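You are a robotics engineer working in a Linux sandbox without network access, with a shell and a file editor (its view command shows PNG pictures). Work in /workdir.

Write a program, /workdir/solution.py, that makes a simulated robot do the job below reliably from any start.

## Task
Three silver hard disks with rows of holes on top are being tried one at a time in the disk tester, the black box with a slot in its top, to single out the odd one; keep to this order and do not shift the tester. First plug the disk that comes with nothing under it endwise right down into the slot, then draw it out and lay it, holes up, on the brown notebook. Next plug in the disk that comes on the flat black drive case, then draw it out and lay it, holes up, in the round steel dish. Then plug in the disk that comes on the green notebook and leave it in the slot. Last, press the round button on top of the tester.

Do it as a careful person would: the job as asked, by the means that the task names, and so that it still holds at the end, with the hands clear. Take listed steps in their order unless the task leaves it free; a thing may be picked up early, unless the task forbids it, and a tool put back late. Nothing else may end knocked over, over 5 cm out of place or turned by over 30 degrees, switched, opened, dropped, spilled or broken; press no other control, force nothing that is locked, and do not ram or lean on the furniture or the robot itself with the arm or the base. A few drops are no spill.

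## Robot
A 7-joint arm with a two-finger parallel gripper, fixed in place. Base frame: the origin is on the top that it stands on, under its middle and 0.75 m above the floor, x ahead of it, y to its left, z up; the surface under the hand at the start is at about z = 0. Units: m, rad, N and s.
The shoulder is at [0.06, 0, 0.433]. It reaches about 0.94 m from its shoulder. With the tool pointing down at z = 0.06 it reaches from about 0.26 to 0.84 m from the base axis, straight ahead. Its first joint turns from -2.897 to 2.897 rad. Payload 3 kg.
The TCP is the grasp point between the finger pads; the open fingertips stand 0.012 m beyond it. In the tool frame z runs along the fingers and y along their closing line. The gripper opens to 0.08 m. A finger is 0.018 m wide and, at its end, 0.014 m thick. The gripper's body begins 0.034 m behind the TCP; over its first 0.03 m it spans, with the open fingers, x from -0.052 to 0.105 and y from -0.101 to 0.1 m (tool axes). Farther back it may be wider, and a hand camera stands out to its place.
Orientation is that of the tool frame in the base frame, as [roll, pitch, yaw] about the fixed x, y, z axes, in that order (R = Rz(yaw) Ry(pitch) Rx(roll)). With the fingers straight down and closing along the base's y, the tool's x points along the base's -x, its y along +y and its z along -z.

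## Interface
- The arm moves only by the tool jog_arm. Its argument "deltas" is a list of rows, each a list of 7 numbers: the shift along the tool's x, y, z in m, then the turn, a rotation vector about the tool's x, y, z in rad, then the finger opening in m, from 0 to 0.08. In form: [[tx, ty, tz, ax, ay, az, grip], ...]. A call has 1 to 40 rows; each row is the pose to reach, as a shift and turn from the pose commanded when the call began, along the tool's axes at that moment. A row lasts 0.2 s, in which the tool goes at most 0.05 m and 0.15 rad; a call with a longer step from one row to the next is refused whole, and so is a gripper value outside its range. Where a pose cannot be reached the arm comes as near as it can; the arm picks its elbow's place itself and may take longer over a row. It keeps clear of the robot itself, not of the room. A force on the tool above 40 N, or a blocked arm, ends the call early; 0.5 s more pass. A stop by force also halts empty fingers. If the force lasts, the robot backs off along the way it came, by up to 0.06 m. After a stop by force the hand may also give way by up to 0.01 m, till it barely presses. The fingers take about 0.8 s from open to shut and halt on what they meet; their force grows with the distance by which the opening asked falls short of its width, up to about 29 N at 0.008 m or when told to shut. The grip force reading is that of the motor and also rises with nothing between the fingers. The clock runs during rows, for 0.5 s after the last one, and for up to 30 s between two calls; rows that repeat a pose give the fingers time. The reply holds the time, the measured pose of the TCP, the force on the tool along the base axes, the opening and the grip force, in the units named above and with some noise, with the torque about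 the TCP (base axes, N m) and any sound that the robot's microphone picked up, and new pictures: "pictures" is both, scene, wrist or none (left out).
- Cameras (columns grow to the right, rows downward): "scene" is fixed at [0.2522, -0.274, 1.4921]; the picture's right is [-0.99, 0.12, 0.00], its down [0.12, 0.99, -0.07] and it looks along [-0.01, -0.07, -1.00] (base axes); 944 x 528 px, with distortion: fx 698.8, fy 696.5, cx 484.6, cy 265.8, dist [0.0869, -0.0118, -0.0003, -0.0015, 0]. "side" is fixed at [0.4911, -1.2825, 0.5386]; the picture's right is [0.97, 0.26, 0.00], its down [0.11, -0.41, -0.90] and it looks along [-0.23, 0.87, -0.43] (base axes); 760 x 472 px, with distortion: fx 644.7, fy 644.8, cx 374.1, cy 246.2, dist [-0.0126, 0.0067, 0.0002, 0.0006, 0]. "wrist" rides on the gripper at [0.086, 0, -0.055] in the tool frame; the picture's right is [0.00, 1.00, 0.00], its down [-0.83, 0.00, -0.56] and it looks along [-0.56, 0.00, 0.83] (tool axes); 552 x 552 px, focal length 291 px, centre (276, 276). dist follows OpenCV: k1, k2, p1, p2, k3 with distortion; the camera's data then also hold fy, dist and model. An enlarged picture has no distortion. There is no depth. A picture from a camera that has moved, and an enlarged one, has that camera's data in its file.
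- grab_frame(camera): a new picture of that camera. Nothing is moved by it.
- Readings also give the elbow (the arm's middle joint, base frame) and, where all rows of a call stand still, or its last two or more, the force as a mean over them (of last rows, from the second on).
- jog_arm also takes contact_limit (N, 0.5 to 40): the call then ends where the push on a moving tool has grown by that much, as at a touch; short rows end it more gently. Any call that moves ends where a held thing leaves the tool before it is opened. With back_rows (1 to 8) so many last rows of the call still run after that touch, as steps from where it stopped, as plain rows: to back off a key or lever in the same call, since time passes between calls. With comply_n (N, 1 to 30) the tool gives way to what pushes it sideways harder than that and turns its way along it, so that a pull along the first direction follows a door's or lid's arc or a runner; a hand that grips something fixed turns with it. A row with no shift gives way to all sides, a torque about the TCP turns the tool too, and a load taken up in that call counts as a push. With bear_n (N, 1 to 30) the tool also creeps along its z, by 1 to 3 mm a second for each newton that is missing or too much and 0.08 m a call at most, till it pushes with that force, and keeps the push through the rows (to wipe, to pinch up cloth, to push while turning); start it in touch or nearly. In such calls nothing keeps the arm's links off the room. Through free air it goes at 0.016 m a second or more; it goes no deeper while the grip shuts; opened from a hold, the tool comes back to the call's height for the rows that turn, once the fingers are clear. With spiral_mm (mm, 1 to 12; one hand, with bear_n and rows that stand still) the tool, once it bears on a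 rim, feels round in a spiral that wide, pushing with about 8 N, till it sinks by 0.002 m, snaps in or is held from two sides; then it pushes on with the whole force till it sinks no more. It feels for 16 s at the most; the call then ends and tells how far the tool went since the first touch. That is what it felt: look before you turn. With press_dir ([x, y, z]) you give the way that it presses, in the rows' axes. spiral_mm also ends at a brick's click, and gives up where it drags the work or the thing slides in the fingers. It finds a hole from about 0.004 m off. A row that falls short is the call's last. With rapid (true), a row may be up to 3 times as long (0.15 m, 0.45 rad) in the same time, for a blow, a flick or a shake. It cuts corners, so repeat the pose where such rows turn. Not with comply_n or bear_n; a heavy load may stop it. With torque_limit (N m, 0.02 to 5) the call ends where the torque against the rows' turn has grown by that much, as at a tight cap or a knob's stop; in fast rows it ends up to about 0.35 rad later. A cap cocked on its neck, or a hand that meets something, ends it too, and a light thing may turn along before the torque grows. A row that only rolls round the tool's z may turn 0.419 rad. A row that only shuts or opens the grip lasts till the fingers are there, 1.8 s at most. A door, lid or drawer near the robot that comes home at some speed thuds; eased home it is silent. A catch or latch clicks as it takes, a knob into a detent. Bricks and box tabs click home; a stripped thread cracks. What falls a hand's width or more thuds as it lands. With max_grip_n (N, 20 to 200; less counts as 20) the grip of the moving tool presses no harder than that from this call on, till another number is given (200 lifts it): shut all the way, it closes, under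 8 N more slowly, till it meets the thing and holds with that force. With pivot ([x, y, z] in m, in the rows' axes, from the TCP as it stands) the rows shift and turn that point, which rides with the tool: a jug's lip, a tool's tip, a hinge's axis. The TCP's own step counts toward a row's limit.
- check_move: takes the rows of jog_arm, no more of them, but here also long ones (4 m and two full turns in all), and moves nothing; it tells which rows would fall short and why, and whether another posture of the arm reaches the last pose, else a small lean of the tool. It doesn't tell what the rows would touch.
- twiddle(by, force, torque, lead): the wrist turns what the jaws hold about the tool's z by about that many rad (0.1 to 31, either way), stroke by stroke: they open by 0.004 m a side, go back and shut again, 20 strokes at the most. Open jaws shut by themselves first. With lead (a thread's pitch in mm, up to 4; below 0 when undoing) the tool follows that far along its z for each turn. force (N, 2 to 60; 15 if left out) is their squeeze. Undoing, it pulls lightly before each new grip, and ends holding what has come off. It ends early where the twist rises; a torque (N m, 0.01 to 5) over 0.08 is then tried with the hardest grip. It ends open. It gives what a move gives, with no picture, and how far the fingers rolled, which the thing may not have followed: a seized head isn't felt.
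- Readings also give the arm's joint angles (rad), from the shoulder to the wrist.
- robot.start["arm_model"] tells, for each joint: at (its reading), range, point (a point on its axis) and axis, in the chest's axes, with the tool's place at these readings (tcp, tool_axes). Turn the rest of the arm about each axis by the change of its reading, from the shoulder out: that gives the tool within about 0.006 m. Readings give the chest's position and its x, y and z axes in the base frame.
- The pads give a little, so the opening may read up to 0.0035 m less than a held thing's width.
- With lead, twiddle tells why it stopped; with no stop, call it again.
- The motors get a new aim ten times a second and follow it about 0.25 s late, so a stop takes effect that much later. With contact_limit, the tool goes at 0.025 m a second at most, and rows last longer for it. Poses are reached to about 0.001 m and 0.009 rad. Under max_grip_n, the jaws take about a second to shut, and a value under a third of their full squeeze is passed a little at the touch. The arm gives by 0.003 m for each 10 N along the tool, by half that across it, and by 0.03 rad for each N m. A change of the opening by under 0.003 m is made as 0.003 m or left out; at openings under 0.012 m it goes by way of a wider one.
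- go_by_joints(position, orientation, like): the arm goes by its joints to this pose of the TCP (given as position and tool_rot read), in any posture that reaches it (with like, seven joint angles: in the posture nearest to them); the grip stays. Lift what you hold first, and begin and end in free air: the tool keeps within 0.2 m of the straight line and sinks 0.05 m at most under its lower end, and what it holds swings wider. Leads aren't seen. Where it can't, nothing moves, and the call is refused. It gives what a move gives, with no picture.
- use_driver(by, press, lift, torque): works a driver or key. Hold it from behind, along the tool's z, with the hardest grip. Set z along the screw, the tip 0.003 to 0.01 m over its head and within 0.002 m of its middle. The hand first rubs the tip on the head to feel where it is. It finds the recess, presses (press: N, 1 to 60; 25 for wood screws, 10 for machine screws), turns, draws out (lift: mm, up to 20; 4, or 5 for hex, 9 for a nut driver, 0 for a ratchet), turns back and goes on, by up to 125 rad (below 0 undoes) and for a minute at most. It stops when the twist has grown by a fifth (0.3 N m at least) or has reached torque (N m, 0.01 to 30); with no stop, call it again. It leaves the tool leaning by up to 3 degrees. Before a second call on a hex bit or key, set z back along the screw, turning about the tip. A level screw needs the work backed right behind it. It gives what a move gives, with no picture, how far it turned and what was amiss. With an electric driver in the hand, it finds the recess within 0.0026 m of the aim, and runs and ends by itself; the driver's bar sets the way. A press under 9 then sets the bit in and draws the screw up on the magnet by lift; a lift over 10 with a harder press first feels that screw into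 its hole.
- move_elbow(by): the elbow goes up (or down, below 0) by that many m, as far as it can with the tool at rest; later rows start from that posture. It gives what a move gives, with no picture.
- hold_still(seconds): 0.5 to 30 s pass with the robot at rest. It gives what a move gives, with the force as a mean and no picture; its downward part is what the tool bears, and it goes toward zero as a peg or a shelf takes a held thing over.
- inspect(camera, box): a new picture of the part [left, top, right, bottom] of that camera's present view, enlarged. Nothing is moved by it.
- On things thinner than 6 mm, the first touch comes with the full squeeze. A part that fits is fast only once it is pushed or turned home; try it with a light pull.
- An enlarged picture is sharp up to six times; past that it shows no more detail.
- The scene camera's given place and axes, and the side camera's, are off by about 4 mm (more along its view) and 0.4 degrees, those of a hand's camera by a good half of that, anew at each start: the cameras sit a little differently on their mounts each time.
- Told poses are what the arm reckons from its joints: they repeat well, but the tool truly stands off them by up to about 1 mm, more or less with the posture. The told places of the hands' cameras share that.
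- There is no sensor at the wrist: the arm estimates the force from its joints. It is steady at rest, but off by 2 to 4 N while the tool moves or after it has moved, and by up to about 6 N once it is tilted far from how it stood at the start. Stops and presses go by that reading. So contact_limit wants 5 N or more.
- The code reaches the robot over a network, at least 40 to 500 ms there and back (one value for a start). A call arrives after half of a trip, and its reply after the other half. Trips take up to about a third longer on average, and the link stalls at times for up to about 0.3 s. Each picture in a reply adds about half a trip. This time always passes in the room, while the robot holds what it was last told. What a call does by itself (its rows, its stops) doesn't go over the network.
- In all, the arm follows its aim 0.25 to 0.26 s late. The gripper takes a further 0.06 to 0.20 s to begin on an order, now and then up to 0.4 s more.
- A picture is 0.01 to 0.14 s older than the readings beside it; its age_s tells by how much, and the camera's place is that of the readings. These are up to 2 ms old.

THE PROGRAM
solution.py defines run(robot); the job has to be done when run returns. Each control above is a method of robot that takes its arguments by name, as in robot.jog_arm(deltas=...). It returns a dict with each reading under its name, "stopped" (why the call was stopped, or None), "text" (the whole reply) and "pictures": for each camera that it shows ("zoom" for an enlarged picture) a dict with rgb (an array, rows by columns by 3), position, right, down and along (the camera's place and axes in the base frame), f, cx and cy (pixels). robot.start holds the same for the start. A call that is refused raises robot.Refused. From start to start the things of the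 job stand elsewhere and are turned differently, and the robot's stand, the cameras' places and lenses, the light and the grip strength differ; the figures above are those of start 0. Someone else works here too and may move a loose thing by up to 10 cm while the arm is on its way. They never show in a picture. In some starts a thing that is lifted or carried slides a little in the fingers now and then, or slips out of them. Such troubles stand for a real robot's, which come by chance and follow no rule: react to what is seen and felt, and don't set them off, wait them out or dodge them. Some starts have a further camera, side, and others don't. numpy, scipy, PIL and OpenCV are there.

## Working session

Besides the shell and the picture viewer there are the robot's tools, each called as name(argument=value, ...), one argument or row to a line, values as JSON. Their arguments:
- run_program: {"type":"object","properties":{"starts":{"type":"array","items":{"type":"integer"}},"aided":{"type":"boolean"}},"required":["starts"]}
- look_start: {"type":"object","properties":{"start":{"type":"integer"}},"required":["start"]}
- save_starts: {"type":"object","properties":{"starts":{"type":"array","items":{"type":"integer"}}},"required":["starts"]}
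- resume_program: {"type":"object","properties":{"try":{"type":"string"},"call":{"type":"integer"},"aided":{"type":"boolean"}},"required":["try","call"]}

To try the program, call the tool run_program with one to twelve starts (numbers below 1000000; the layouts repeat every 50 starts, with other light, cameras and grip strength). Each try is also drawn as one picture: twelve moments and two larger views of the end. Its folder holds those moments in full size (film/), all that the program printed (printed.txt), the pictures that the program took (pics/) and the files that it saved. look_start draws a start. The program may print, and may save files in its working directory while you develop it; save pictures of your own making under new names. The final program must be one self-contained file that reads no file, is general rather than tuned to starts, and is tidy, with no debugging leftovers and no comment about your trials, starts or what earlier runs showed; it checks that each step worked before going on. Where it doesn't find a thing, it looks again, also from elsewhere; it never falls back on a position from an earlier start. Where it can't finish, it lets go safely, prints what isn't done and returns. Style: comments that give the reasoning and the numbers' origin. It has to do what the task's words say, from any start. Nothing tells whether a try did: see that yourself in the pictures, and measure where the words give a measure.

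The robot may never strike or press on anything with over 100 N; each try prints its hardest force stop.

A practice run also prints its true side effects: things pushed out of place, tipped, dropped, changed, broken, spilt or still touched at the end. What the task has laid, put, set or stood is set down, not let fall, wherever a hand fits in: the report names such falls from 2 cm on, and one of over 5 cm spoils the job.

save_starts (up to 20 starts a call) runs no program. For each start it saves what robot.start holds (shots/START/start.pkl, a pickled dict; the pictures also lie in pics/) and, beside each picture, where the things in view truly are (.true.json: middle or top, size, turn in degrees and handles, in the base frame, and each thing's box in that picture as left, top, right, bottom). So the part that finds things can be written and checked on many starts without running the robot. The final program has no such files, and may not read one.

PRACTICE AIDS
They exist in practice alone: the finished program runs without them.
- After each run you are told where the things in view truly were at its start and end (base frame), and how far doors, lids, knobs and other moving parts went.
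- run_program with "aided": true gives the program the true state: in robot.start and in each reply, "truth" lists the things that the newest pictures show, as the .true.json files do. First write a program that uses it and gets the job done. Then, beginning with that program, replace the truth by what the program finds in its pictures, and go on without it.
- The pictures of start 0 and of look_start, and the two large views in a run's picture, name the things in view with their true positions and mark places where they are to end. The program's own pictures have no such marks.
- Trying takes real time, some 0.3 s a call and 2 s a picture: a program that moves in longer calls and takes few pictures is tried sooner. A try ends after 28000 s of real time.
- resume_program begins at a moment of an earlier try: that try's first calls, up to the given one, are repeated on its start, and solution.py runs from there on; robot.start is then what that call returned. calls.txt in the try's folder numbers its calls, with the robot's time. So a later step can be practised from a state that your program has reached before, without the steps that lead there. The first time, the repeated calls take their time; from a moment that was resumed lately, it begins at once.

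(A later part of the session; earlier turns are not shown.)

```bash
cd /workdir; sed -n 400,770p dev/parts/60_job.py
```

```text
                    return paths[np.argmin(costs)]
        return None

    def remoteness(self, flat, boxes, places):
        """How far a disk that lies like flat has to be slid from each of the places to reach the open bench.
        The distances spread over a grid; narrow passages count up to threefold, and boxes twentyfold."""
        cell, home = 0.015, self.spots()[0][:3, 3]
        local = np.moveaxis(np.mgrid[-0.4:0.34:cell, FRONT_EDGE:0.25:cell, 0:1], 0, -1)[:, :, 0]
        grid, body = apply(self.bench, local), apply(flat, box_points(*DISK_BOX)) - [*flat[:2, 3], -0.004]
        gap = gaps(grid[..., None, :] + body, boxes)
        toll = cell * np.where(gap > 0, 2 * np.exp(-gap.clip(0) / 0.015), 19)
        far, steps = 100 * np.linalg.norm(grid - home, axis=2), cell * np.hypot(*np.mgrid[-1:2, -1:2])
        for _ in range(120):
            far = np.minimum(far, ndimage.grey_erosion(far, structure=-steps) + toll)
        cells = (apply(inv(self.bench), places) - local[0, 0])[:, :2] / cell
        return ndimage.map_coordinates(far, cells.T, order=1, mode="nearest")

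    def drag(self, disk):
        """The hand is 20 cm wide, so a disk that has fallen close to something may allow no grip.
        Then it is slid toward the open bench, with the shut fingertips pressed on its top."""
        boxes, body = self.around(disk), apply(raised(disk.pose, 0.004), box_points(*DISK_BOX))
        rest = HOLES_UP if disk.pose[2, 2] > 0 else HOLES_DOWN
        flat = at_height(levelled(disk.pose, rest), rest[2, 3])
        ways = np.array([length * turn(yaw * Z)[:3, 0] for length in (0, 0.025, 0.05, 0.08, 0.12) for yaw in yaw_of(self.bench) + YAWS])
        swept = np.array([gaps(body + np.linspace(0.1, 1, 10)[:, None, None] * way, boxes).min() for way in ways])
        far = self.remoteness(flat, boxes, flat[:3, 3] + ways)
        worth = far[0] - far + 50 * np.minimum(swept - min(gaps(body, boxes), 0.002), 0)  # it must not push anything along
        top = [[x, y, rest[2, 3] - THICK] for x, y in ((0, 0), (0, 0.035), (0, -0.035), (0.02, 0), (-0.02, 0))]
        path = self.stroke(apply(disk.pose, top), [ways[k] for k in np.argsort(-worth) if worth[k] > 0.005])
        if path is None:
            raise Trouble(f"there is no room to reach {disk.name}")
        way = path[2][:3, 3] - path[1][:3, 3]
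        self.touch(path, disk)
        self.arm.wipe(way, 8)
        return shift(way) @ flat

    def tip_over(self, disk):
        """The fingers cannot span a disk that stands on its long side. Such a one, or one that stands
        out of reach of any grip, is tipped over by its upper edge, toward the open bench if it can be."""
        boxes, corners = self.around(disk), apply(disk.pose, box_points([-0.036, -HALF_LENGTH, -THICK], DISK_BOX[1], step=1))
        crest, foot = (corners[np.abs(corners[:, 2] - z) < 0.012].mean(0) for z in (corners[:, 2].max(), corners[:, 2].min()))
        options = []
        for side, rest in ((-1, HOLES_UP), (1, HOLES_DOWN)):
            ahead = side * unit(disk.pose[:3, 2] * [1, 1, 0])
            flat = pose(levelled(disk.pose, rest)[:3, :3], [*(foot + crest[2] / 2 * ahead)[:2], rest[2, 3]])
            # Pushed 35 mm past its foot, it is far beyond its balance.
            options.append((flat, crest - 0.035 * ahead - 0.01 * Z, ((foot - crest) @ ahead + 0.07) * ahead))
        for k in np.argsort(self.remoteness(flat, boxes, np.array([option[0][:3, 3] for option in options]))):
            flat, point, way = options[k]
            path = self.stroke([point], [way])
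            if path:
                break
        else:
            raise Trouble(f"there is no room to reach {disk.name}")
        self.withdraw()
        self.arm.fingers(SHUT)
        self.travel(path, disk)
        if not self.arm.lower(path[1], TOUCH + 2, 0.004):
            self.arm.lower(path[2], TOUCH + 2, 0.004)
        return flat

    def make_room(self, disk):
        """Shift a disk that allows no grip, once a close look at its face has borne out where it is."""
        place, standing = disk.pose[:3, 3], abs(disk.pose[2, 2]) < 0.45
        facing = np.arctan2(disk.pose[0, 2], -disk.pose[1, 2]) + np.radians([0, -25, 25, 180, 155, 205])
        if self.visit(aslant(place, facing) if standing else overhead(place)) and self.sight(disk, self.look()) > 0.01:
            return
        try:
            disk.pose = self.tip_over(disk) if standing else self.drag(disk)
        finally:
            disk.lost, self.blocked = True, []
        self.rise()
        self.arm.fingers(OPEN)
        self.relocate(disk)

    def reach_round(self, disk, chosen):
        """Bring the open fingers round a disk, looking at it at each stage; tell whether it stayed put."""
        distance, angle = apart(self.arm.tool, disk.pose @ chosen)
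        if not self.in_slot(disk) or distance > 0.01 or angle > 0.1:  # else they are still round it
            self.travel(self.approach(disk.pose @ chosen), disk)
            if self.sight(disk, self.look()) > 0.02:
                return False
            self.arm.move(self.above(disk.pose @ chosen, 0.03))
            if self.sight(disk, self.look()) > 0.006:
                return False
            goal = disk.pose @ chosen
            self.arm.move(self.above(goal, 0.025), within=0.001)
            if self.arm.lower(goal, TOUCH + 2, 0.004, 0.003):
                if self.arm.tool[2, 3] > goal[2, 3] + 0.003:
                    if self.sight(disk, self.look()) < 0.004:
                        self.blocked.append(chosen)
                    raise Trouble(f"something is in the way of the fingers at {disk.name}")
                self.arm.lift(0.001)
        return self.sight(disk, self.look()) < 0.005

    def pick(self, disk, wanted):
        for _ in range(12):
            chosen = self.choose_grip(disk, wanted)
            if chosen is None:
                self.make_room(disk)
            elif self.reach_round(disk, chosen):
                break
        else:
            raise Trouble(f"{disk.name} cannot be taken")
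        self.arm.fingers(SHUT)
        if not 0.066 < self.arm.opening < 0.075:
            raise Trouble(f"the fingers did not close on {disk.name}")
        self.arm.holding, self.blocked = True, []
        self.held, self.in_hand = disk, inv(self.arm.tool) @ disk.pose
        self.in_hand[1, 3] = 0  # the fingers have centred it
        disk.laid = False
        self.rise()
        self.look()

    def release(self):
        self.held = None
        self.arm.fingers(OPEN)

    def set_down(self, goal):
        """From above goal, lower the held disk until it is borne there, and let go once it sits straight."""
        for _ in range(4):
            self.look()
            aim = goal @ inv(self.in_hand)
            borne = self.arm.feel_down(aim, 0.01, 0.002)
            self.look()
            # A standing disk topples at 0.1 rad.
            if lean(self.held.pose, goal) < (0.03 if lean(goal, UPRIGHT) < 0.1 else 0.06):
                if not borne or abs(self.held.pose[2, 3] - goal[2, 3]) > 0.006:
                    self.supports.append((level(*goal[:2, 3], 0, 0), [-0.03, -0.03, 0], [0.03, 0.03, 0.001]))
                    raise Trouble(f"{self.held.name} is not borne where it should be")
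                self.held.pose = self.held.settled(self.held.pose)
                return self.release()
            self.arm.lift(0.015)
        raise Trouble(f"{self.held.name} keeps turning in the fingers")

    def spots(self):
        """Three places on the bare bench that have most room round them. A disk that slips may tumble
        17 cm, so tall things, among which it would be hard to get at, and the bench's edge count most."""
        local = np.array([[x, y, 0.005] for x in np.arange(-0.15, 0.2, 0.02) for y in np.arange(-0.44, -0.12, 0.02)])
        grid, boxes, spots = apply(self.bench, local)[:, None], self.room() + self.loose(), []
        tall = [box for box in boxes if box[2][2] > 0.03]
        room = np.min([2.5 * gaps(grid, boxes), gaps(grid, tall), local[:, 1] - FRONT_EDGE - 0.05], axis=0)
        for _ in range(3):
            best = local[room.argmax()]
            spots.append(at_height(self.bench @ shift(best), 0))
            room[np.linalg.norm(local - best, axis=1) < 0.09] = -1
        return spots

    def put_aside(self, wanted):
        """Stand the held disk on a free spot, ready for the wanted grip. If the present grip does not
        allow that, lay it there, ready for a grip that does."""
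        boxes, options = self.room() + self.loose(), []
        for rest, following in ((UPRIGHT, wanted), (HOLES_UP, FLAT_GRIP), (HOLES_DOWN, BACK_GRIP)):
            for spot in self.spots():
                for goal in (spot @ turn(yaw * Z) @ rest for yaw in YAWS):
                    aim = goal @ inv(self.in_hand)
                    if aim[2, 2] < -0.3 and self.clear_of(apply(raised(goal, 0.001), box_points(*DISK_BOX, 0.01)), boxes):
                        cost, joints = self.plan([raised(aim, 0.065), aim])
                        if joints is not None:
                            options.append((cost + self.plan(self.approach(goal @ following), now=joints)[0], goal))
                cost, goal = min(options, key=lambda option: option[0], default=(np.inf, None))
                if cost < 6:
                    break
            if np.isfinite(cost):
                aim = goal @ inv(self.in_hand)
                self.travel([raised(aim, 0.065), aim])
                return self.set_down(goal)
        raise Trouble(f"there is no room to put {self.held.name} aside")

    def obtain(self, disk, wanted):
        """Get a disk into the wanted grip, however it lies now."""
        for _ in range(4):
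            self.pick(disk, wanted)
            distance, angle = apart(inv(self.in_hand), wanted)
            if distance < 0.01 and angle < 0.2:
                return
            self.put_aside(wanted)
        raise Trouble(f"{disk.name} does not come into the right grip")

    def touch(self, path, *but):
        """Shut the fingers and bring their tips from the path's first pose down on something at its second.
        Gives the force reading in free air."""
        self.withdraw()
        self.arm.fingers(SHUT)
        self.travel(path, *but)
        free, self.arm.clicked = self.arm.push, False
        if not self.arm.feel_down(path[1], 0.006, 0.0015) or self.arm.tool[2, 3] > path[1][2, 3] + 0.008:
            raise Trouble("the fingertips did not meet what was seen")
        return free

    def press(self, point, force, degrees, height):
        """Press straight down on a point of the tester, coming from height above it. The tool leans
        toward the front by degrees, which keeps the hand off the shelf and off a plugged disk."""
        aim = fingertips(point, self.tester.pose[:3, 1], degrees)
        free = self.touch([raised(aim, height), aim], *self.disks)
        if not self.arm.clicked:
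            self.arm.bear(force, free)
        self.arm.move(raised(aim, height))
        self.arm.move(self.in_front(self.arm.tool))
        self.arm.fingers(OPEN)

    # ------------------------------------------------------------ the steps

    def insert(self):
        """Push the held disk down into the slot and let go. The slot leaves 1 mm to spare, so disk and
        slot are measured in one picture, in which the camera's errors cancel."""
        def aim():
            return self.tester.pose @ SEATED @ inv(self.in_hand)

        for _ in range(3):
            self.travel([self.in_front(raised(aim(), OVER_SLOT + 0.01)), raised(aim(), OVER_SLOT), aim()], self.tester)
            if self.sight(self.tester, self.look()) < 0.025:
                break
        # The disk must not hide the slot, so that is looked at from in front: at first from where a disk
        # that slips would fall toward the open bench, and after a miss from nearer by.
        for back, nudge in ((0.045, 0.0), (0.02, 0.0), (0.02, 0.0005), (0.02, -0.0005)):
            self.arm.move(self.in_front(raised(aim(), OVER_SLOT), back))
            self.sight(self.tester, self.look())
            self.arm.move(self.in_front(raised(aim(), OVER_SLOT - 0.005), nudge), 0.01, within=0.0003)
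            free = self.arm.push
            self.arm.lower(at_height(self.arm.tool, aim()[2, 3] - 0.002), TOUCH + 3, 0.003, 0.01)
            # It meets its connector 4 mm short of home, and goes in at about 15 N.
            if self.arm.tool[2, 3] < aim()[2, 3] + 0.008:
                self.arm.bear(20, free)
                self.look()
                return self.release()
            self.arm.move(at_height(self.arm.tool, aim()[2, 3] + OVER_SLOT), 0.005)
            self.look()
        raise Trouble(f"{self.held.name} does not go into the slot")

    def proud(self, disk):
        """How far a disk in the slot is seen to stand above its seat."""
        self.sight(disk, self.look())
        if not self.in_slot(disk):
            raise Trouble(f"{disk.name} is not in the slot")
        return disk.pose[2, 3] - (self.tester.pose @ SEATED)[2, 3]

    def plug(self, disk):
        self.obtain(disk, END_GRIP)
        self.insert()
        if self.proud(disk) > 0.0018:
            # A weak grip slips before the connector gives, so push on the disk's end.
            self.press(apply(disk.pose, [0, -HALF_LENGTH, -THICK / 2]), 25, 28, 0.01)
            self.travel(self.approach(disk.pose @ END_GRIP), disk)
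            self.arm.move(disk.pose @ END_GRIP, 0.01)
            if self.proud(disk) > 0.0028:
                raise Trouble(f"{disk.name} does not go right down")

    def lies_on(self, disk, target):
        """Whether a disk is seen to lie, holes up, on the notebook or in the dish."""
        if not disk.laid:
            return False
        options = [level(*disk.pose[:3, 3] + 0.085 * Z, yaw) @ FLAT_GRIP for yaw in yaw_of(disk.pose) + YAWS]
        self.travel([min(options, key=lambda T: self.plan([T])[0])])
        view = self.look()
        self.sight(disk, view)
        view.hide(disk.pose, DISK_BOX)
        self.sight(target, view)
        height = disk.pose[2, 3] - THICK - target.seat
        return beside(disk.pose, target.pose) < target.leeway and lean(disk.pose, HOLES_UP) < 0.2 and abs(height) < 0.008

    def place_on(self, target):
        """The handiest pose for the held disk in the middle of the target; along the notebook if it can be."""
        def cost(goal):
            aim = goal @ inv(self.in_hand)
            askew = abs(goal[:3, 0] @ target.pose[:3, 1]) if target is self.notebook else 0
            return self.plan([raised(aim, OVER_PLACE), aim])[0] + askew

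        # With its tab, the disk's middle lies 3 mm behind that of its face.
        return min((target.pose @ level(0, 0, target.seat, yaw) @ shift(0.003 * Y) @ HOLES_UP for yaw in YAWS), key=cost)

    def lay(self, disk, target):
        if self.lies_on(disk, target):
            return
        self.obtain(disk, FLAT_GRIP)
        for _ in range(3):
            # From right above, the disk hides the target, so it is looked at from one side first.
            goal = self.place_on(target)
            asides = [goal @ shift([side * 0.11, back, 0.1]) @ inv(self.in_hand) for side in (1, -1) for back in (-0.03, -0.07)]
            self.travel([min(asides, key=lambda T: self.plan([T])[0])])
            if self.sight(target, self.look()) > 0.03:
                continue
            goal = self.place_on(target)
            aim = goal @ inv(self.in_hand)
            self.travel([raised(aim, OVER_PLACE), aim])
            self.arm.move(raised(aim, 0.035))
            # The dish is wide enough to show round the disk, and must not be met by its rim.
            if target is self.notebook or self.sight(target, self.look()) < 0.01:
                self.set_down(shift([*(target.pose[:2, 3] - apply(goal, -0.003 * Y)[:2]), 0]) @ goal)
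                disk.laid = True
                break
        if not self.lies_on(disk, target):
            raise Trouble(f"{disk.name} does not lie right on {target.name}")

    def push_button(self):
        view = self.view_tester()
        view.hide(self.disks[2].pose, (DISK_BOX[0], [0.036, SLOT_FLOOR + HALF_LENGTH - TESTER_TOP, 0]))
        self.sight(self.tester, view)
        self.press(apply(self.tester.pose, BUTTON), 22, 35, 0.03)
        if not self.arm.clicked:
            raise Trouble("the button did not click")

    # ------------------------------------------------------------ when something goes wrong

    def free_hand(self):
        """End with open, empty fingers; a held disk is set down first."""
        if self.held and not self.arm.holding:
            self.held.pose, self.held.lost, self.held = self.arm.tool @ self.in_hand, True, None
        if self.held:
            try:
                self.put_aside(END_GRIP if apart(inv(self.in_hand), END_GRIP)[1] < 0.5 else FLAT_GRIP)
            except Dropped:
                return self.free_hand()
            except Trouble:
                self.arm.holding = False
                self.arm.lower(at_height(self.arm.tool, 0.0), TOUCH + 2, 0.004)
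                self.held.pose, self.held.lost, self.held = self.arm.tool @ self.in_hand, True, None
        self.arm.fingers(OPEN)
        self.rise()

    def recover(self):
        self.free_hand()
        for thing in self.things:
            if thing.lost and thing.pose is not None:
                self.relocate(thing)

    def persist(self, step, *things):
        """Try a step until it works, looking again after each failure. Tells whether it worked."""
        patience = 24  # a slip is chance and costs little of it; other failures tend to repeat
        while patience > 0:
            try:
                if patience < 24:
                    self.recover()
                step(*things)
                return True
            except FAILURES as trouble:
                print(f"Trouble: {trouble}.")
                patience -= 1 if isinstance(trouble, Dropped) else 3
        return False

    def stand_clear(self):
        self.free_hand()
        self.withdraw()


def run(robot):
    job = Job(robot)
    first, second, third = job.disks
    steps = [("find the things", job.survey),
             ("check the hand camera", job.calibrate),
             ("measure the tester's place", job.register),
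             ("plug in the first disk", job.plug, first),
             ("lay it on the brown notebook", job.lay, first, job.notebook),
             ("plug in the second disk", job.plug, second),
             ("lay it in the dish", job.lay, second, job.dish),
             ("plug in the third disk", job.plug, third),
             ("see that the first disk is still on the notebook", job.lay, first, job.notebook),
             ("see that the second disk is still in the dish", job.lay, second, job.dish),
             ("press the button", job.push_button)]
    while steps and job.persist(*steps[0][1:]):
        steps.pop(0)
    try:
        job.stand_clear()
    except FAILURES as trouble:
        print(f"The hand could not be drawn back: {trouble}.")
    print("Not done: " + "; ".join(step[0] for step in steps) + "." if steps else "The job is done.")
```

```bash
cd /workdir; cat dev/parts/30_shapes.py dev/parts/40_view.py
```

```text
# ---------------------------------------------------------------- what the things look like
# An outline is a table of edge samples: point, tangent, normal of the face that carries the edge
# (it is seen only from that side), and shade: 1 if the inside is brighter, -1 if darker, 0 if either.
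# All sizes are measured in rectified close-ups of the things.

def edge_path(face, corners, shade=0, step=0.004):
    """Samples along a polyline that runs anticlockwise round an area in the plane z = 0 of face."""
    corners = apply(face, [[x, y, 0] for x, y in corners])
    rows = []
    for a, b in zip(corners, corners[1:]):
        count = max(1, round(np.linalg.norm(b - a) / step))
        rows += [[*(a + (b - a) * (k + 0.5) / count), *unit(b - a), *face[:3, 2], shade] for k in range(count)]
    return np.array(rows)


def edge_rect(face, half_x, half_y, shade=0, step=0.004):
    signs = [(-1, -1), (1, -1), (1, 1), (-1, 1), (-1, -1)]
    return edge_path(face, [(i * half_x, j * half_y) for i, j in signs], shade, step)


def edge_ring(face, radius, count, shade=0):
    angles = (np.arange(count + 1) + 0.5) * 2 * np.pi / count
    radius /= np.cos(np.pi / count)  # the samples are the middles of the polygon's sides
    return edge_path(face, radius * np.column_stack([np.cos(angles), np.sin(angles)]), shade, step=1)


# The disk's frame: origin in the middle of the face with the holes, z out of that face, y toward
# the connector. The body is 72 x 102 x 10 mm; a small tab sticks out at the other end.
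THICK, HALF_LENGTH = 0.010, 0.051
DISK_BOX = [-0.036, -0.061, -THICK], [0.036, HALF_LENGTH, 0]
HOLES = np.array([[x, y, 0] for y in (0.032, 0.012, -0.012, -0.038) for x in (-0.011, 0, 0.011, 0.022)
                  if (x, y) != (0.022, 0.012)])
UNDERSIDE, TAB_END = axes(-X, -Z, [0, 0, -0.0095]), axes(X, -Y, [0, -HALF_LENGTH, 0])
DISK = np.vstack([edge_ring(shift(hole), 0.0035, 8, -1) for hole in HOLES] + [
    edge_rect(np.eye(4), 0.036, HALF_LENGTH),
    edge_path(np.eye(4), [(0.022, -0.052), (0.022, -0.061), (0.032, -0.061), (0.032, -0.052)], 0, 0.003),
    # From the tab's end one sees the bright edge of the bent sheet, and the darker drive 1 mm inside it.
    edge_path(TAB_END, [(0.021, 0), (-0.036, 0), (-0.036, -0.0075)], 1, 0.002),
    edge_path(TAB_END, [(-0.0353, -0.0075), (-0.0353, -0.0007), (0.021, -0.0007)], 1, 0.002),
    edge_path(TAB_END, [(0.0353, -0.001), (0.0353, -0.0075), (0.036, -0.0075), (0.036, 0)], 1, 0.001),
    edge_path(TAB_END @ shift(-0.001 * Z), [(-0.035, -0.0095), (0.025, -0.0095)]),
    edge_rect(UNDERSIDE, 0.0355, HALF_LENGTH - 0.0005),
    edge_rect(UNDERSIDE, 0.0283, 0.0405, 1, 0.003),  # the white label
    edge_path(axes(-X, -Z), [(-0.032, -0.052), (-0.032, -0.061), (-0.022, -0.061), (-0.022, -0.052)], 1, 0.003)])
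# The label's print starts at the tab's end, here, and leaves the other end blank.
PRINT = np.array([[x, y, -0.0095] for x in np.linspace(-0.022, 0.022, 23) for y in np.linspace(-0.034, -0.018, 9)])
# Rectangles that give a disk away however it leans, as (pose of the middle, half sides): the label,
# the whole face, and the one that the outer holes span.
PATCHES = [(UNDERSIDE, 0.0283, 0.0405), (np.eye(4), 0.036, HALF_LENGTH)]
DOTS = [(shift([0.0055, -0.003, 0]), 0.0165, 0.035)]
# How a disk can rest on a level surface, as its pose over the middle of its footprint.
HOLES_UP = shift(THICK * Z)
HOLES_DOWN = turn(np.pi * Y)
UPRIGHT = axes(X, Y, [0, THICK / 2, HALF_LENGTH])
ON_SIDE = [axes(side * Z, Y, [0, THICK / 2, 0.036]) for side in (1, -1)]
# The narrow face that a standing disk turns upward, with the ways of resting that show it.
CRESTS = [(edge_rect(shift(2 * HALF_LENGTH * Z), 0.036, THICK / 2, 0, 0.002), [UPRIGHT]),
          (edge_rect(shift(0.072 * Z), HALF_LENGTH, THICK / 2, 1, 0.002), ON_SIDE)]

# The tester's frame: origin on the bench under the slot's middle, x along the slot, y away from the button.
TESTER_TOP, SLOT_FLOOR = 0.055, 0.020
TESTER_BOX = [-0.06, -0.055, 0], [0.06, 0.035, TESTER_TOP]
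BUTTON = np.array([0.035, -0.032, 0.056])
TESTER = np.vstack([edge_rect(shift(TESTER_TOP * Z), 0.0375, 0.006, -1, 0.002),
                    edge_rect(shift([0, -0.01, TESTER_TOP - 0.003]), 0.0595, 0.0445, 0, 0.006),  # under the bevel
                    edge_ring(shift(BUTTON), 0.0078, 16, 1)])

# The brown notebook has a blue stripe, 18 mm wide, across one end.
NOTEBOOK_TOP = 0.008
NOTEBOOK = np.vstack([edge_rect(shift(NOTEBOOK_TOP * Z), 0.05, 0.075),
                      edge_path(shift(NOTEBOOK_TOP * Z), [(-0.05, -0.057), (0.05, -0.057)])])

# The dish shows its rim and the edge of its floor. A level disk meets its sloping wall at DISK_SEAT.
DISH_RIM, DISH_RADIUS, DISK_SEAT = 0.042, 0.075, 0.022
DISH = np.vstack([edge_ring(shift(DISH_RIM * Z), DISH_RADIUS, 100), edge_ring(shift(0.0135 * Z), 0.0635, 60)])


# ---------------------------------------------------------------- seeing

class View:
    """One picture and its camera; finds outlines in it."""

    def __init__(self, picture, mount=np.eye(4)):
        self.told = axes(np.array(picture["right"]), picture["along"], picture["position"])
        self.camera = self.told @ mount
        self.focal = np.array([picture["f"], picture.get("fy", picture["f"])])
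        self.centre = np.array([picture["cx"], picture["cy"]]) - 0.5
        self.lens = picture.get("dist")
        self.rgb = picture["rgb"]
        self.free = np.ones(self.rgb.shape[:2], np.uint8)
        # On a log scale an edge is equally strong in light and in shade; the 12 tames the grain in black.
        self.light = np.log(self.rgb.astype(np.float32) + 12)
        self.slope_x, self.slope_y = self.slopes(self.light, 1.0)
        self.grain = self.directions(self.slope_x, self.slope_y)

    @staticmethod
    def slopes(image, blur):
        image = cv2.GaussianBlur(image, (0, 0), blur)
        return cv2.Sobel(image, cv2.CV_32F, 1, 0) / 8, cv2.Sobel(image, cv2.CV_32F, 0, 1) / 8

    @staticmethod
    def directions(slope_x, slope_y):
        """The edge normal at twice its angle, so that its sign drops out; of length 1 at any clear edge."""
        doubled = ((slope_x + 1j * slope_y) ** 2).mean(2)
        return doubled / ((slope_x ** 2 + slope_y ** 2).mean(2) + 0.025 ** 2)

    def pixels(self, points):
        local = (points - self.camera[:3, 3]) @ self.camera[:3, :3]
        depth = np.maximum(local[..., 2], 1e-3)
        x, y = local[..., 0] / depth, local[..., 1] / depth
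        if self.lens is not None:
            k1, k2, p1, p2, k3 = self.lens
            r2 = np.minimum(x * x + y * y, 1.5)  # farther out the polynomial would fold back into the picture
            gain = 1 + k1 * r2 + k2 * r2 ** 2 + k3 * r2 ** 3
            x, y = (x * gain + 2 * p1 * x * y + p2 * (r2 + 2 * x * x), y * gain + p1 * (r2 + 2 * y * y) + 2 * p2 * x * y)
        return np.clip(np.stack([x, y], -1) * self.focal + self.centre, -2e4, 2e4)

    @staticmethod
    def sample(image, pixels):
        pixels = np.atleast_2d(pixels).astype(np.float32)
        return cv2.remap(image, pixels if pixels.ndim == 3 else pixels[None], None, cv2.INTER_LINEAR)

    def hide(self, T, *boxes):
        """Leave out the part of the picture that is covered by the hull of boxes (low, high) in the frame T."""
        corners = apply(T, np.vstack([box_points(*box, step=1) for box in boxes]))
        cv2.fillConvexPoly(self.free, cv2.convexHull(self.pixels(corners).astype(np.int32)), 0)

    def shows(self, pixels):
        """Which of the pixels lie in the picture and are not hidden."""
        return self.sample(self.free, pixels)[0] > 0

    def scale(self, point):
        """Pixels per metre at a point."""
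        return self.focal[0] / max((point - self.camera[:3, 3]) @ self.camera[:3, 2], 0.02)

    def ahead(self):
        """The point of the bench in the middle of the picture."""
        return self.camera[:3, 3] - self.camera[:3, 2] * self.camera[2, 3] / min(self.camera[2, 2], -0.5)

    def facing(self, outline, T, floor=-1.0):
        """The samples above floor whose face is turned toward the camera."""
        points = apply(T, outline[:, :3])
        sight = self.camera[:3, 3] - points
        cosine = (sight * (outline[:, 6:9] @ T[:3, :3].T)).sum(1) / np.linalg.norm(sight, axis=1)
        return outline[(cosine > 0.07) & (points[:, 2] > floor)]

    def trace(self, outline, poses):
        """Pixels and inward unit normals (as complex numbers) of the samples, for one pose or a stack."""
        R, p = poses[..., :3, :3].swapaxes(-1, -2), poses[..., None, :3, 3]
        pixels = self.pixels(outline[:, :3] @ R + p)
        ahead = self.pixels((outline[:, :3] + 1e-4 * outline[:, 3:6]) @ R + p) - pixels
        normal = ahead[..., 1] - 1j * ahead[..., 0]
        return pixels, normal / (np.abs(normal) + 1e-9)

    def edges(self, outline, T, reach):
        """For each sample the nearest strong edge across it: pixel, normal, offset, weight (0 to 1), in view."""
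        pixels, normal = self.trace(outline, T)
        normal = np.column_stack([normal.real, normal.imag])
        offsets = np.arange(-int(2 * reach) - 1, int(2 * reach) + 2) / 2
        line = pixels[:, None] + offsets[:, None] * normal[:, None]
        gx, gy = self.sample(self.slope_x, line), self.sample(self.slope_y, line)
        across = gx * normal[:, :1, None] + gy * normal[:, 1:, None]
        along = gx * normal[:, 1:, None] - gy * normal[:, :1, None]
        strength = np.sqrt((across ** 2).mean(2))
        worth = np.maximum(strength - np.sqrt((along ** 2).mean(2)), 0)
        worth[across.mean(2) * outline[:, 9:] < 0] *= 0.3  # a mirroring face can invert the shade
        before, here, after = strength[:, :-2], strength[:, 1:-1], strength[:, 2:]
        worth = worth[:, 1:-1] * ((here >= before) & (here > after))
        at = np.arange(len(outline)), (np.sqrt(worth) * np.exp(-0.7 * (offsets[1:-1] / reach) ** 2)).argmax(1)
        peak = (before - after)[at] / np.minimum((before - 2 * here + after)[at], -1e-9) / 4
        seen = self.shows(pixels)
        weight = seen * worth[at] ** 2 / (worth[at] ** 2 + 0.012 ** 2)
        return pixels, normal, offsets[1:-1][at[1]] + np.clip(peak, -0.5, 0.5), weight, seen

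    def fit(self, outline, T, spread, floor=-1.0, start=None):
        """Pull an outline onto the edges near it. Gives (score, pose): the score is the share of the
        outline that then lies on an edge. spread: how far off T may be, along and about its own axes."""
        now = T if start is None else start
        spread, scale = np.array(spread), self.scale(T[:3, 3])
        for metres in (0.004, 0.003, 0.002, 0.0015, 0.001, 0.001, 0.0007):
            reach = max(metres * scale, 1.5 + metres * 400)
            part = self.facing(outline, now, floor)
            if len(part) < 20:
                return 0.0, T
            pixels, normal, offset, weight, seen = self.edges(part, now, reach)
            weight = weight / (1 + (2 * offset / reach) ** 2) / (0.5 * reach) ** 2
            R = now[:3, :3].T
            points = part[:, :3] @ R + now[:3, 3]
            moves = [np.tile(a, (len(part), 1)) for a in R] + [np.cross(a, points - now[:3, 3]) for a in R]
            J = np.column_stack([((self.pixels(points + 1e-5 * m) - pixels) * normal).sum(1) / 1e-5 for m in moves])
            step = np.linalg.solve(J.T @ (weight[:, None] * J) + np.diag(spread ** -2.0),
                                   J.T @ (weight * offset) - twist(inv(T) @ now) / spread ** 2)
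            now = now @ motion(step)
        tolerance = max(0.0007 * scale, 1.0)
        _, _, offset, weight, seen = self.edges(part, now, 1.5 * tolerance)
        # What is mostly hidden cannot earn a high score.
        return (weight * np.exp(-0.5 * (offset / tolerance) ** 2)).sum() / max(seen.sum(), 0.45 * len(part)), now

    def track(self, outline, T, spread, floor=-1.0, pivot=(0, 0, 0)):
        """Like fit, but from farther off: narrow a cloud of trial poses down, then fit the best of them."""
        random = np.random.default_rng(0)
        part = self.facing(outline, T, floor)
        starts, best = [T], np.zeros((1, 6))
        for share, blur in ((1.0, 0.0015), (0.35, 0.001), (0.12, 0.0006)) if len(part) else ():
            trials = best[random.integers(len(best), size=1500)] + share * np.array(spread) * random.normal(size=(1500, 6))
            poses = np.tile(np.eye(4), (len(trials), 1, 1))
            poses[:, :3, :3] = Rotation.from_rotvec(trials[:, 3:]).as_matrix()
            poses[:, :3, 3] = trials[:, :3] + pivot - poses[:, :3, :3] @ pivot
            poses = T @ poses
            grain = np.dstack([self.grain.real, self.grain.imag]) * self.free[..., None]
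            pixels, normal = self.trace(part, poses)
            found = self.sample(cv2.GaussianBlur(grain, (0, 0), max(blur * self.scale(T[:3, 3]), 0.7)), pixels)
            order = np.argsort(-((found[..., 0] - 1j * found[..., 1]) * normal ** 2).real.sum(1))
            best = trials[order[:25]]
            starts.append(poses[order[0]])
        return max((self.fit(outline, T, spread, floor, start) for start in starts), key=lambda found: found[0])

    def rectified(self, image, middle, half, cell):
        """The image as it would look from straight above if all lay in the level plane through middle."""
        ticks = np.arange(-half, half, cell)
        grid = middle + ticks[None, :, None] * X + ticks[:, None, None] * Y
        return self.sample(image, self.pixels(grid)), grid

    def changes(self, earlier, middle, half, count):
        """The places within half of middle where this picture differs most from an earlier one of the
        same camera. Those near the middle count a little more."""
        difference = cv2.GaussianBlur(self.light - earlier.light, (0, 0), 1.0)
        difference = np.abs(difference - np.median(difference, axis=(0, 1))).mean(2) * self.free
        flat, grid = self.rectified(difference, middle, half, 0.004)
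        flat = cv2.GaussianBlur(flat, (0, 0), 5) * (1 - 0.5 * np.linalg.norm(grid - middle, axis=2) / half)
        places = []
        for _ in range(count):
            places.append(grid[np.unravel_index(flat.argmax(), flat.shape)])
            flat[np.linalg.norm(grid - places[-1], axis=2) < 0.1] = -1
        return places

    def search(self, outline, rest, middle, half, count, turns=48):
        """Likely poses of a thing that rests as rest says, turned any way, within half of middle.
        The edge directions in the plane of its top are correlated with those of its outline."""
        cell = 0.002
        points, tangents = apply(rest, outline[:, :3]), outline[:, 3:6] @ rest[:3, :3].T
        upward = (outline[:, 6:9] @ rest[2, :3]) > 0.9
        height = np.median(points[upward, 2])
        top = upward & (np.abs(points[:, 2] - height) < 0.011)
        points, inward = points[top, 0] + 1j * points[top, 1], 1j * (tangents[top, 0] + 1j * tangents[top, 1])
        middle = middle + height * Z
        smooth = cv2.GaussianBlur(self.light, (0, 0), max(0.4 * cell * self.scale(middle), 0.3))
        flat, grid = self.rectified(smooth, middle, half + 0.08, cell)
        valid = cv2.erode(self.rectified(self.free, middle, half + 0.08, cell)[0], np.ones((7, 7), np.uint8))
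        gx, gy = self.slopes(flat, 0.6)
        signed = (gx + 1j * gy).mean(2)
        size = (fft.next_fast_len(len(grid)),) * 2
        spectra = [fft.fft2(valid * field, size) for field in (self.directions(gx, gy), signed / (np.abs(signed) + 0.03))]
        best, best_yaw = np.full(size, -np.inf), np.zeros(size)
        for yaw in np.arange(turns) * 2 * np.pi / turns:
            at, normal = points * np.exp(1j * yaw) / cell, inward * np.exp(1j * yaw)
            product = 0
            for spectrum, values in zip(spectra, (normal ** 2, normal * outline[top, 9])):
                stamp = np.zeros(size, np.complex64)
                np.add.at(stamp, (np.round(at.imag).astype(int), np.round(at.real).astype(int)), values)
                product = product + spectrum * fft.fft2(stamp).conj()
            score = cv2.GaussianBlur(fft.ifft2(product).real, (0, 0), 0.6)
            best_yaw[score > best] = yaw
            best = np.maximum(best, score)
        best = best[:len(grid), :len(grid)]
        best[np.abs(grid - middle).max(2) > half] = -np.inf
        poses = []
        for _ in range(count):
            i, j = np.unravel_index(best.argmax(), best.shape)
            poses.append(level(*grid[i, j] - height * Z, best_yaw[i, j]) @ rest)
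            best[np.linalg.norm(grid - grid[i, j], axis=2) < 0.03] = -np.inf
        return poses

    def quadrilaterals(self):
        """Corners of the four-sided patches that are brighter than their surround, and of four-sided
        groups of dark dots, each with the rectangles of a disk that it could be."""
        grey, found = cv2.GaussianBlur(self.light.mean(2), (0, 0), 0.6), []
        for threshold in np.arange(grey.min(), grey.max(), 0.08):
            contours, tree = cv2.findContours((grey > threshold).astype(np.uint8), cv2.RETR_CCOMP, cv2.CHAIN_APPROX_NONE)
            for k, contour in enumerate(contours):
                area = cv2.contourArea(contour)
                if area < 300 or tree[0, k, 3] >= 0:
                    continue
                shapes = [(contour, PATCHES)] if area > 0.8 * cv2.contourArea(cv2.convexHull(contour)) else []
                dots = [contours[i] for i in np.flatnonzero(tree[0, :, 3] == k) if len(contours[i]) > 5]
                if 10 <= len(dots) <= 20:
                    size = np.median([len(dot) for dot in dots])
                    shapes.append((np.array([dot.mean(0) for dot in dots if 0.55 < len(dot) / size < 1.8]), DOTS))
                for points, rectangles in shapes:
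                    hull = cv2.convexHull(points.astype(np.float32), clockwise=True)
                    corners = cv2.approxPolyDP(hull, 0.025 * cv2.arcLength(hull, True), True)[:, 0]
                    if len(corners) == 4 and all(np.linalg.norm(corners[:, None] - other, axis=2).min(1).max() > 3 for other, _ in found):
                        found.append((corners, rectangles))
        return found

    def leaning_disks(self):
        """Poses near the bench, in any attitude, in which a disk would show one of the quadrilaterals."""
        matrix = np.array([[self.focal[0], 0, self.centre[0]], [0, self.focal[1], self.centre[1]], [0, 0, 1]])
        poses = []
        for corners, rectangles in self.quadrilaterals():
            for face, half_x, half_y in rectangles:
                model = np.array([[-1, -1, 0], [1, -1, 0], [1, 1, 0], [-1, 1, 0]]) * [half_x, half_y, 0]
                for first in range(4):
                    _, turns, places, misses = cv2.solvePnPGeneric(
                        model, np.roll(corners, first, 0), matrix, None, flags=cv2.SOLVEPNP_IPPE)
                    for rotation, place, miss in zip(turns, places, misses):
                        if miss < 0.5 + 0.02 * np.ptp(corners, axis=0).max():
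                            T = self.camera @ motion(np.append(place, rotation)) @ inv(face)
                            if -0.03 < apply(T, box_points(*DISK_BOX, step=1))[:, 2].min() < 0.07:
                                poses.append(T)
        return poses

    def contrast(self, points, floor):
        """The mean slope of the picture at the points; not a number if few of them are in view above floor."""
        pixels = self.pixels(points)
        seen = self.shows(pixels) & (points[:, 2] > floor)
        slope = np.hypot(self.sample(self.slope_x, pixels), self.sample(self.slope_y, pixels))[0]
        return slope[seen].mean() + 1e-4 if seen.mean() > 0.3 else np.nan

    def squareness(self, T):
        """The cosine between a pose's z axis and its line of sight to the camera."""
        return unit(self.camera[:3, 3] - T[:3, 3]) @ T[:3, 2]

    def colour(self, points):
        """Median red, green and blue at those of the points that are in view; grey if none is."""
        pixels = self.pixels(points)
        colours = self.sample(self.rgb, pixels)[0][self.shows(pixels)]
        return np.median(colours, axis=0) + 5.0 if len(colours) else np.ones(3)
```

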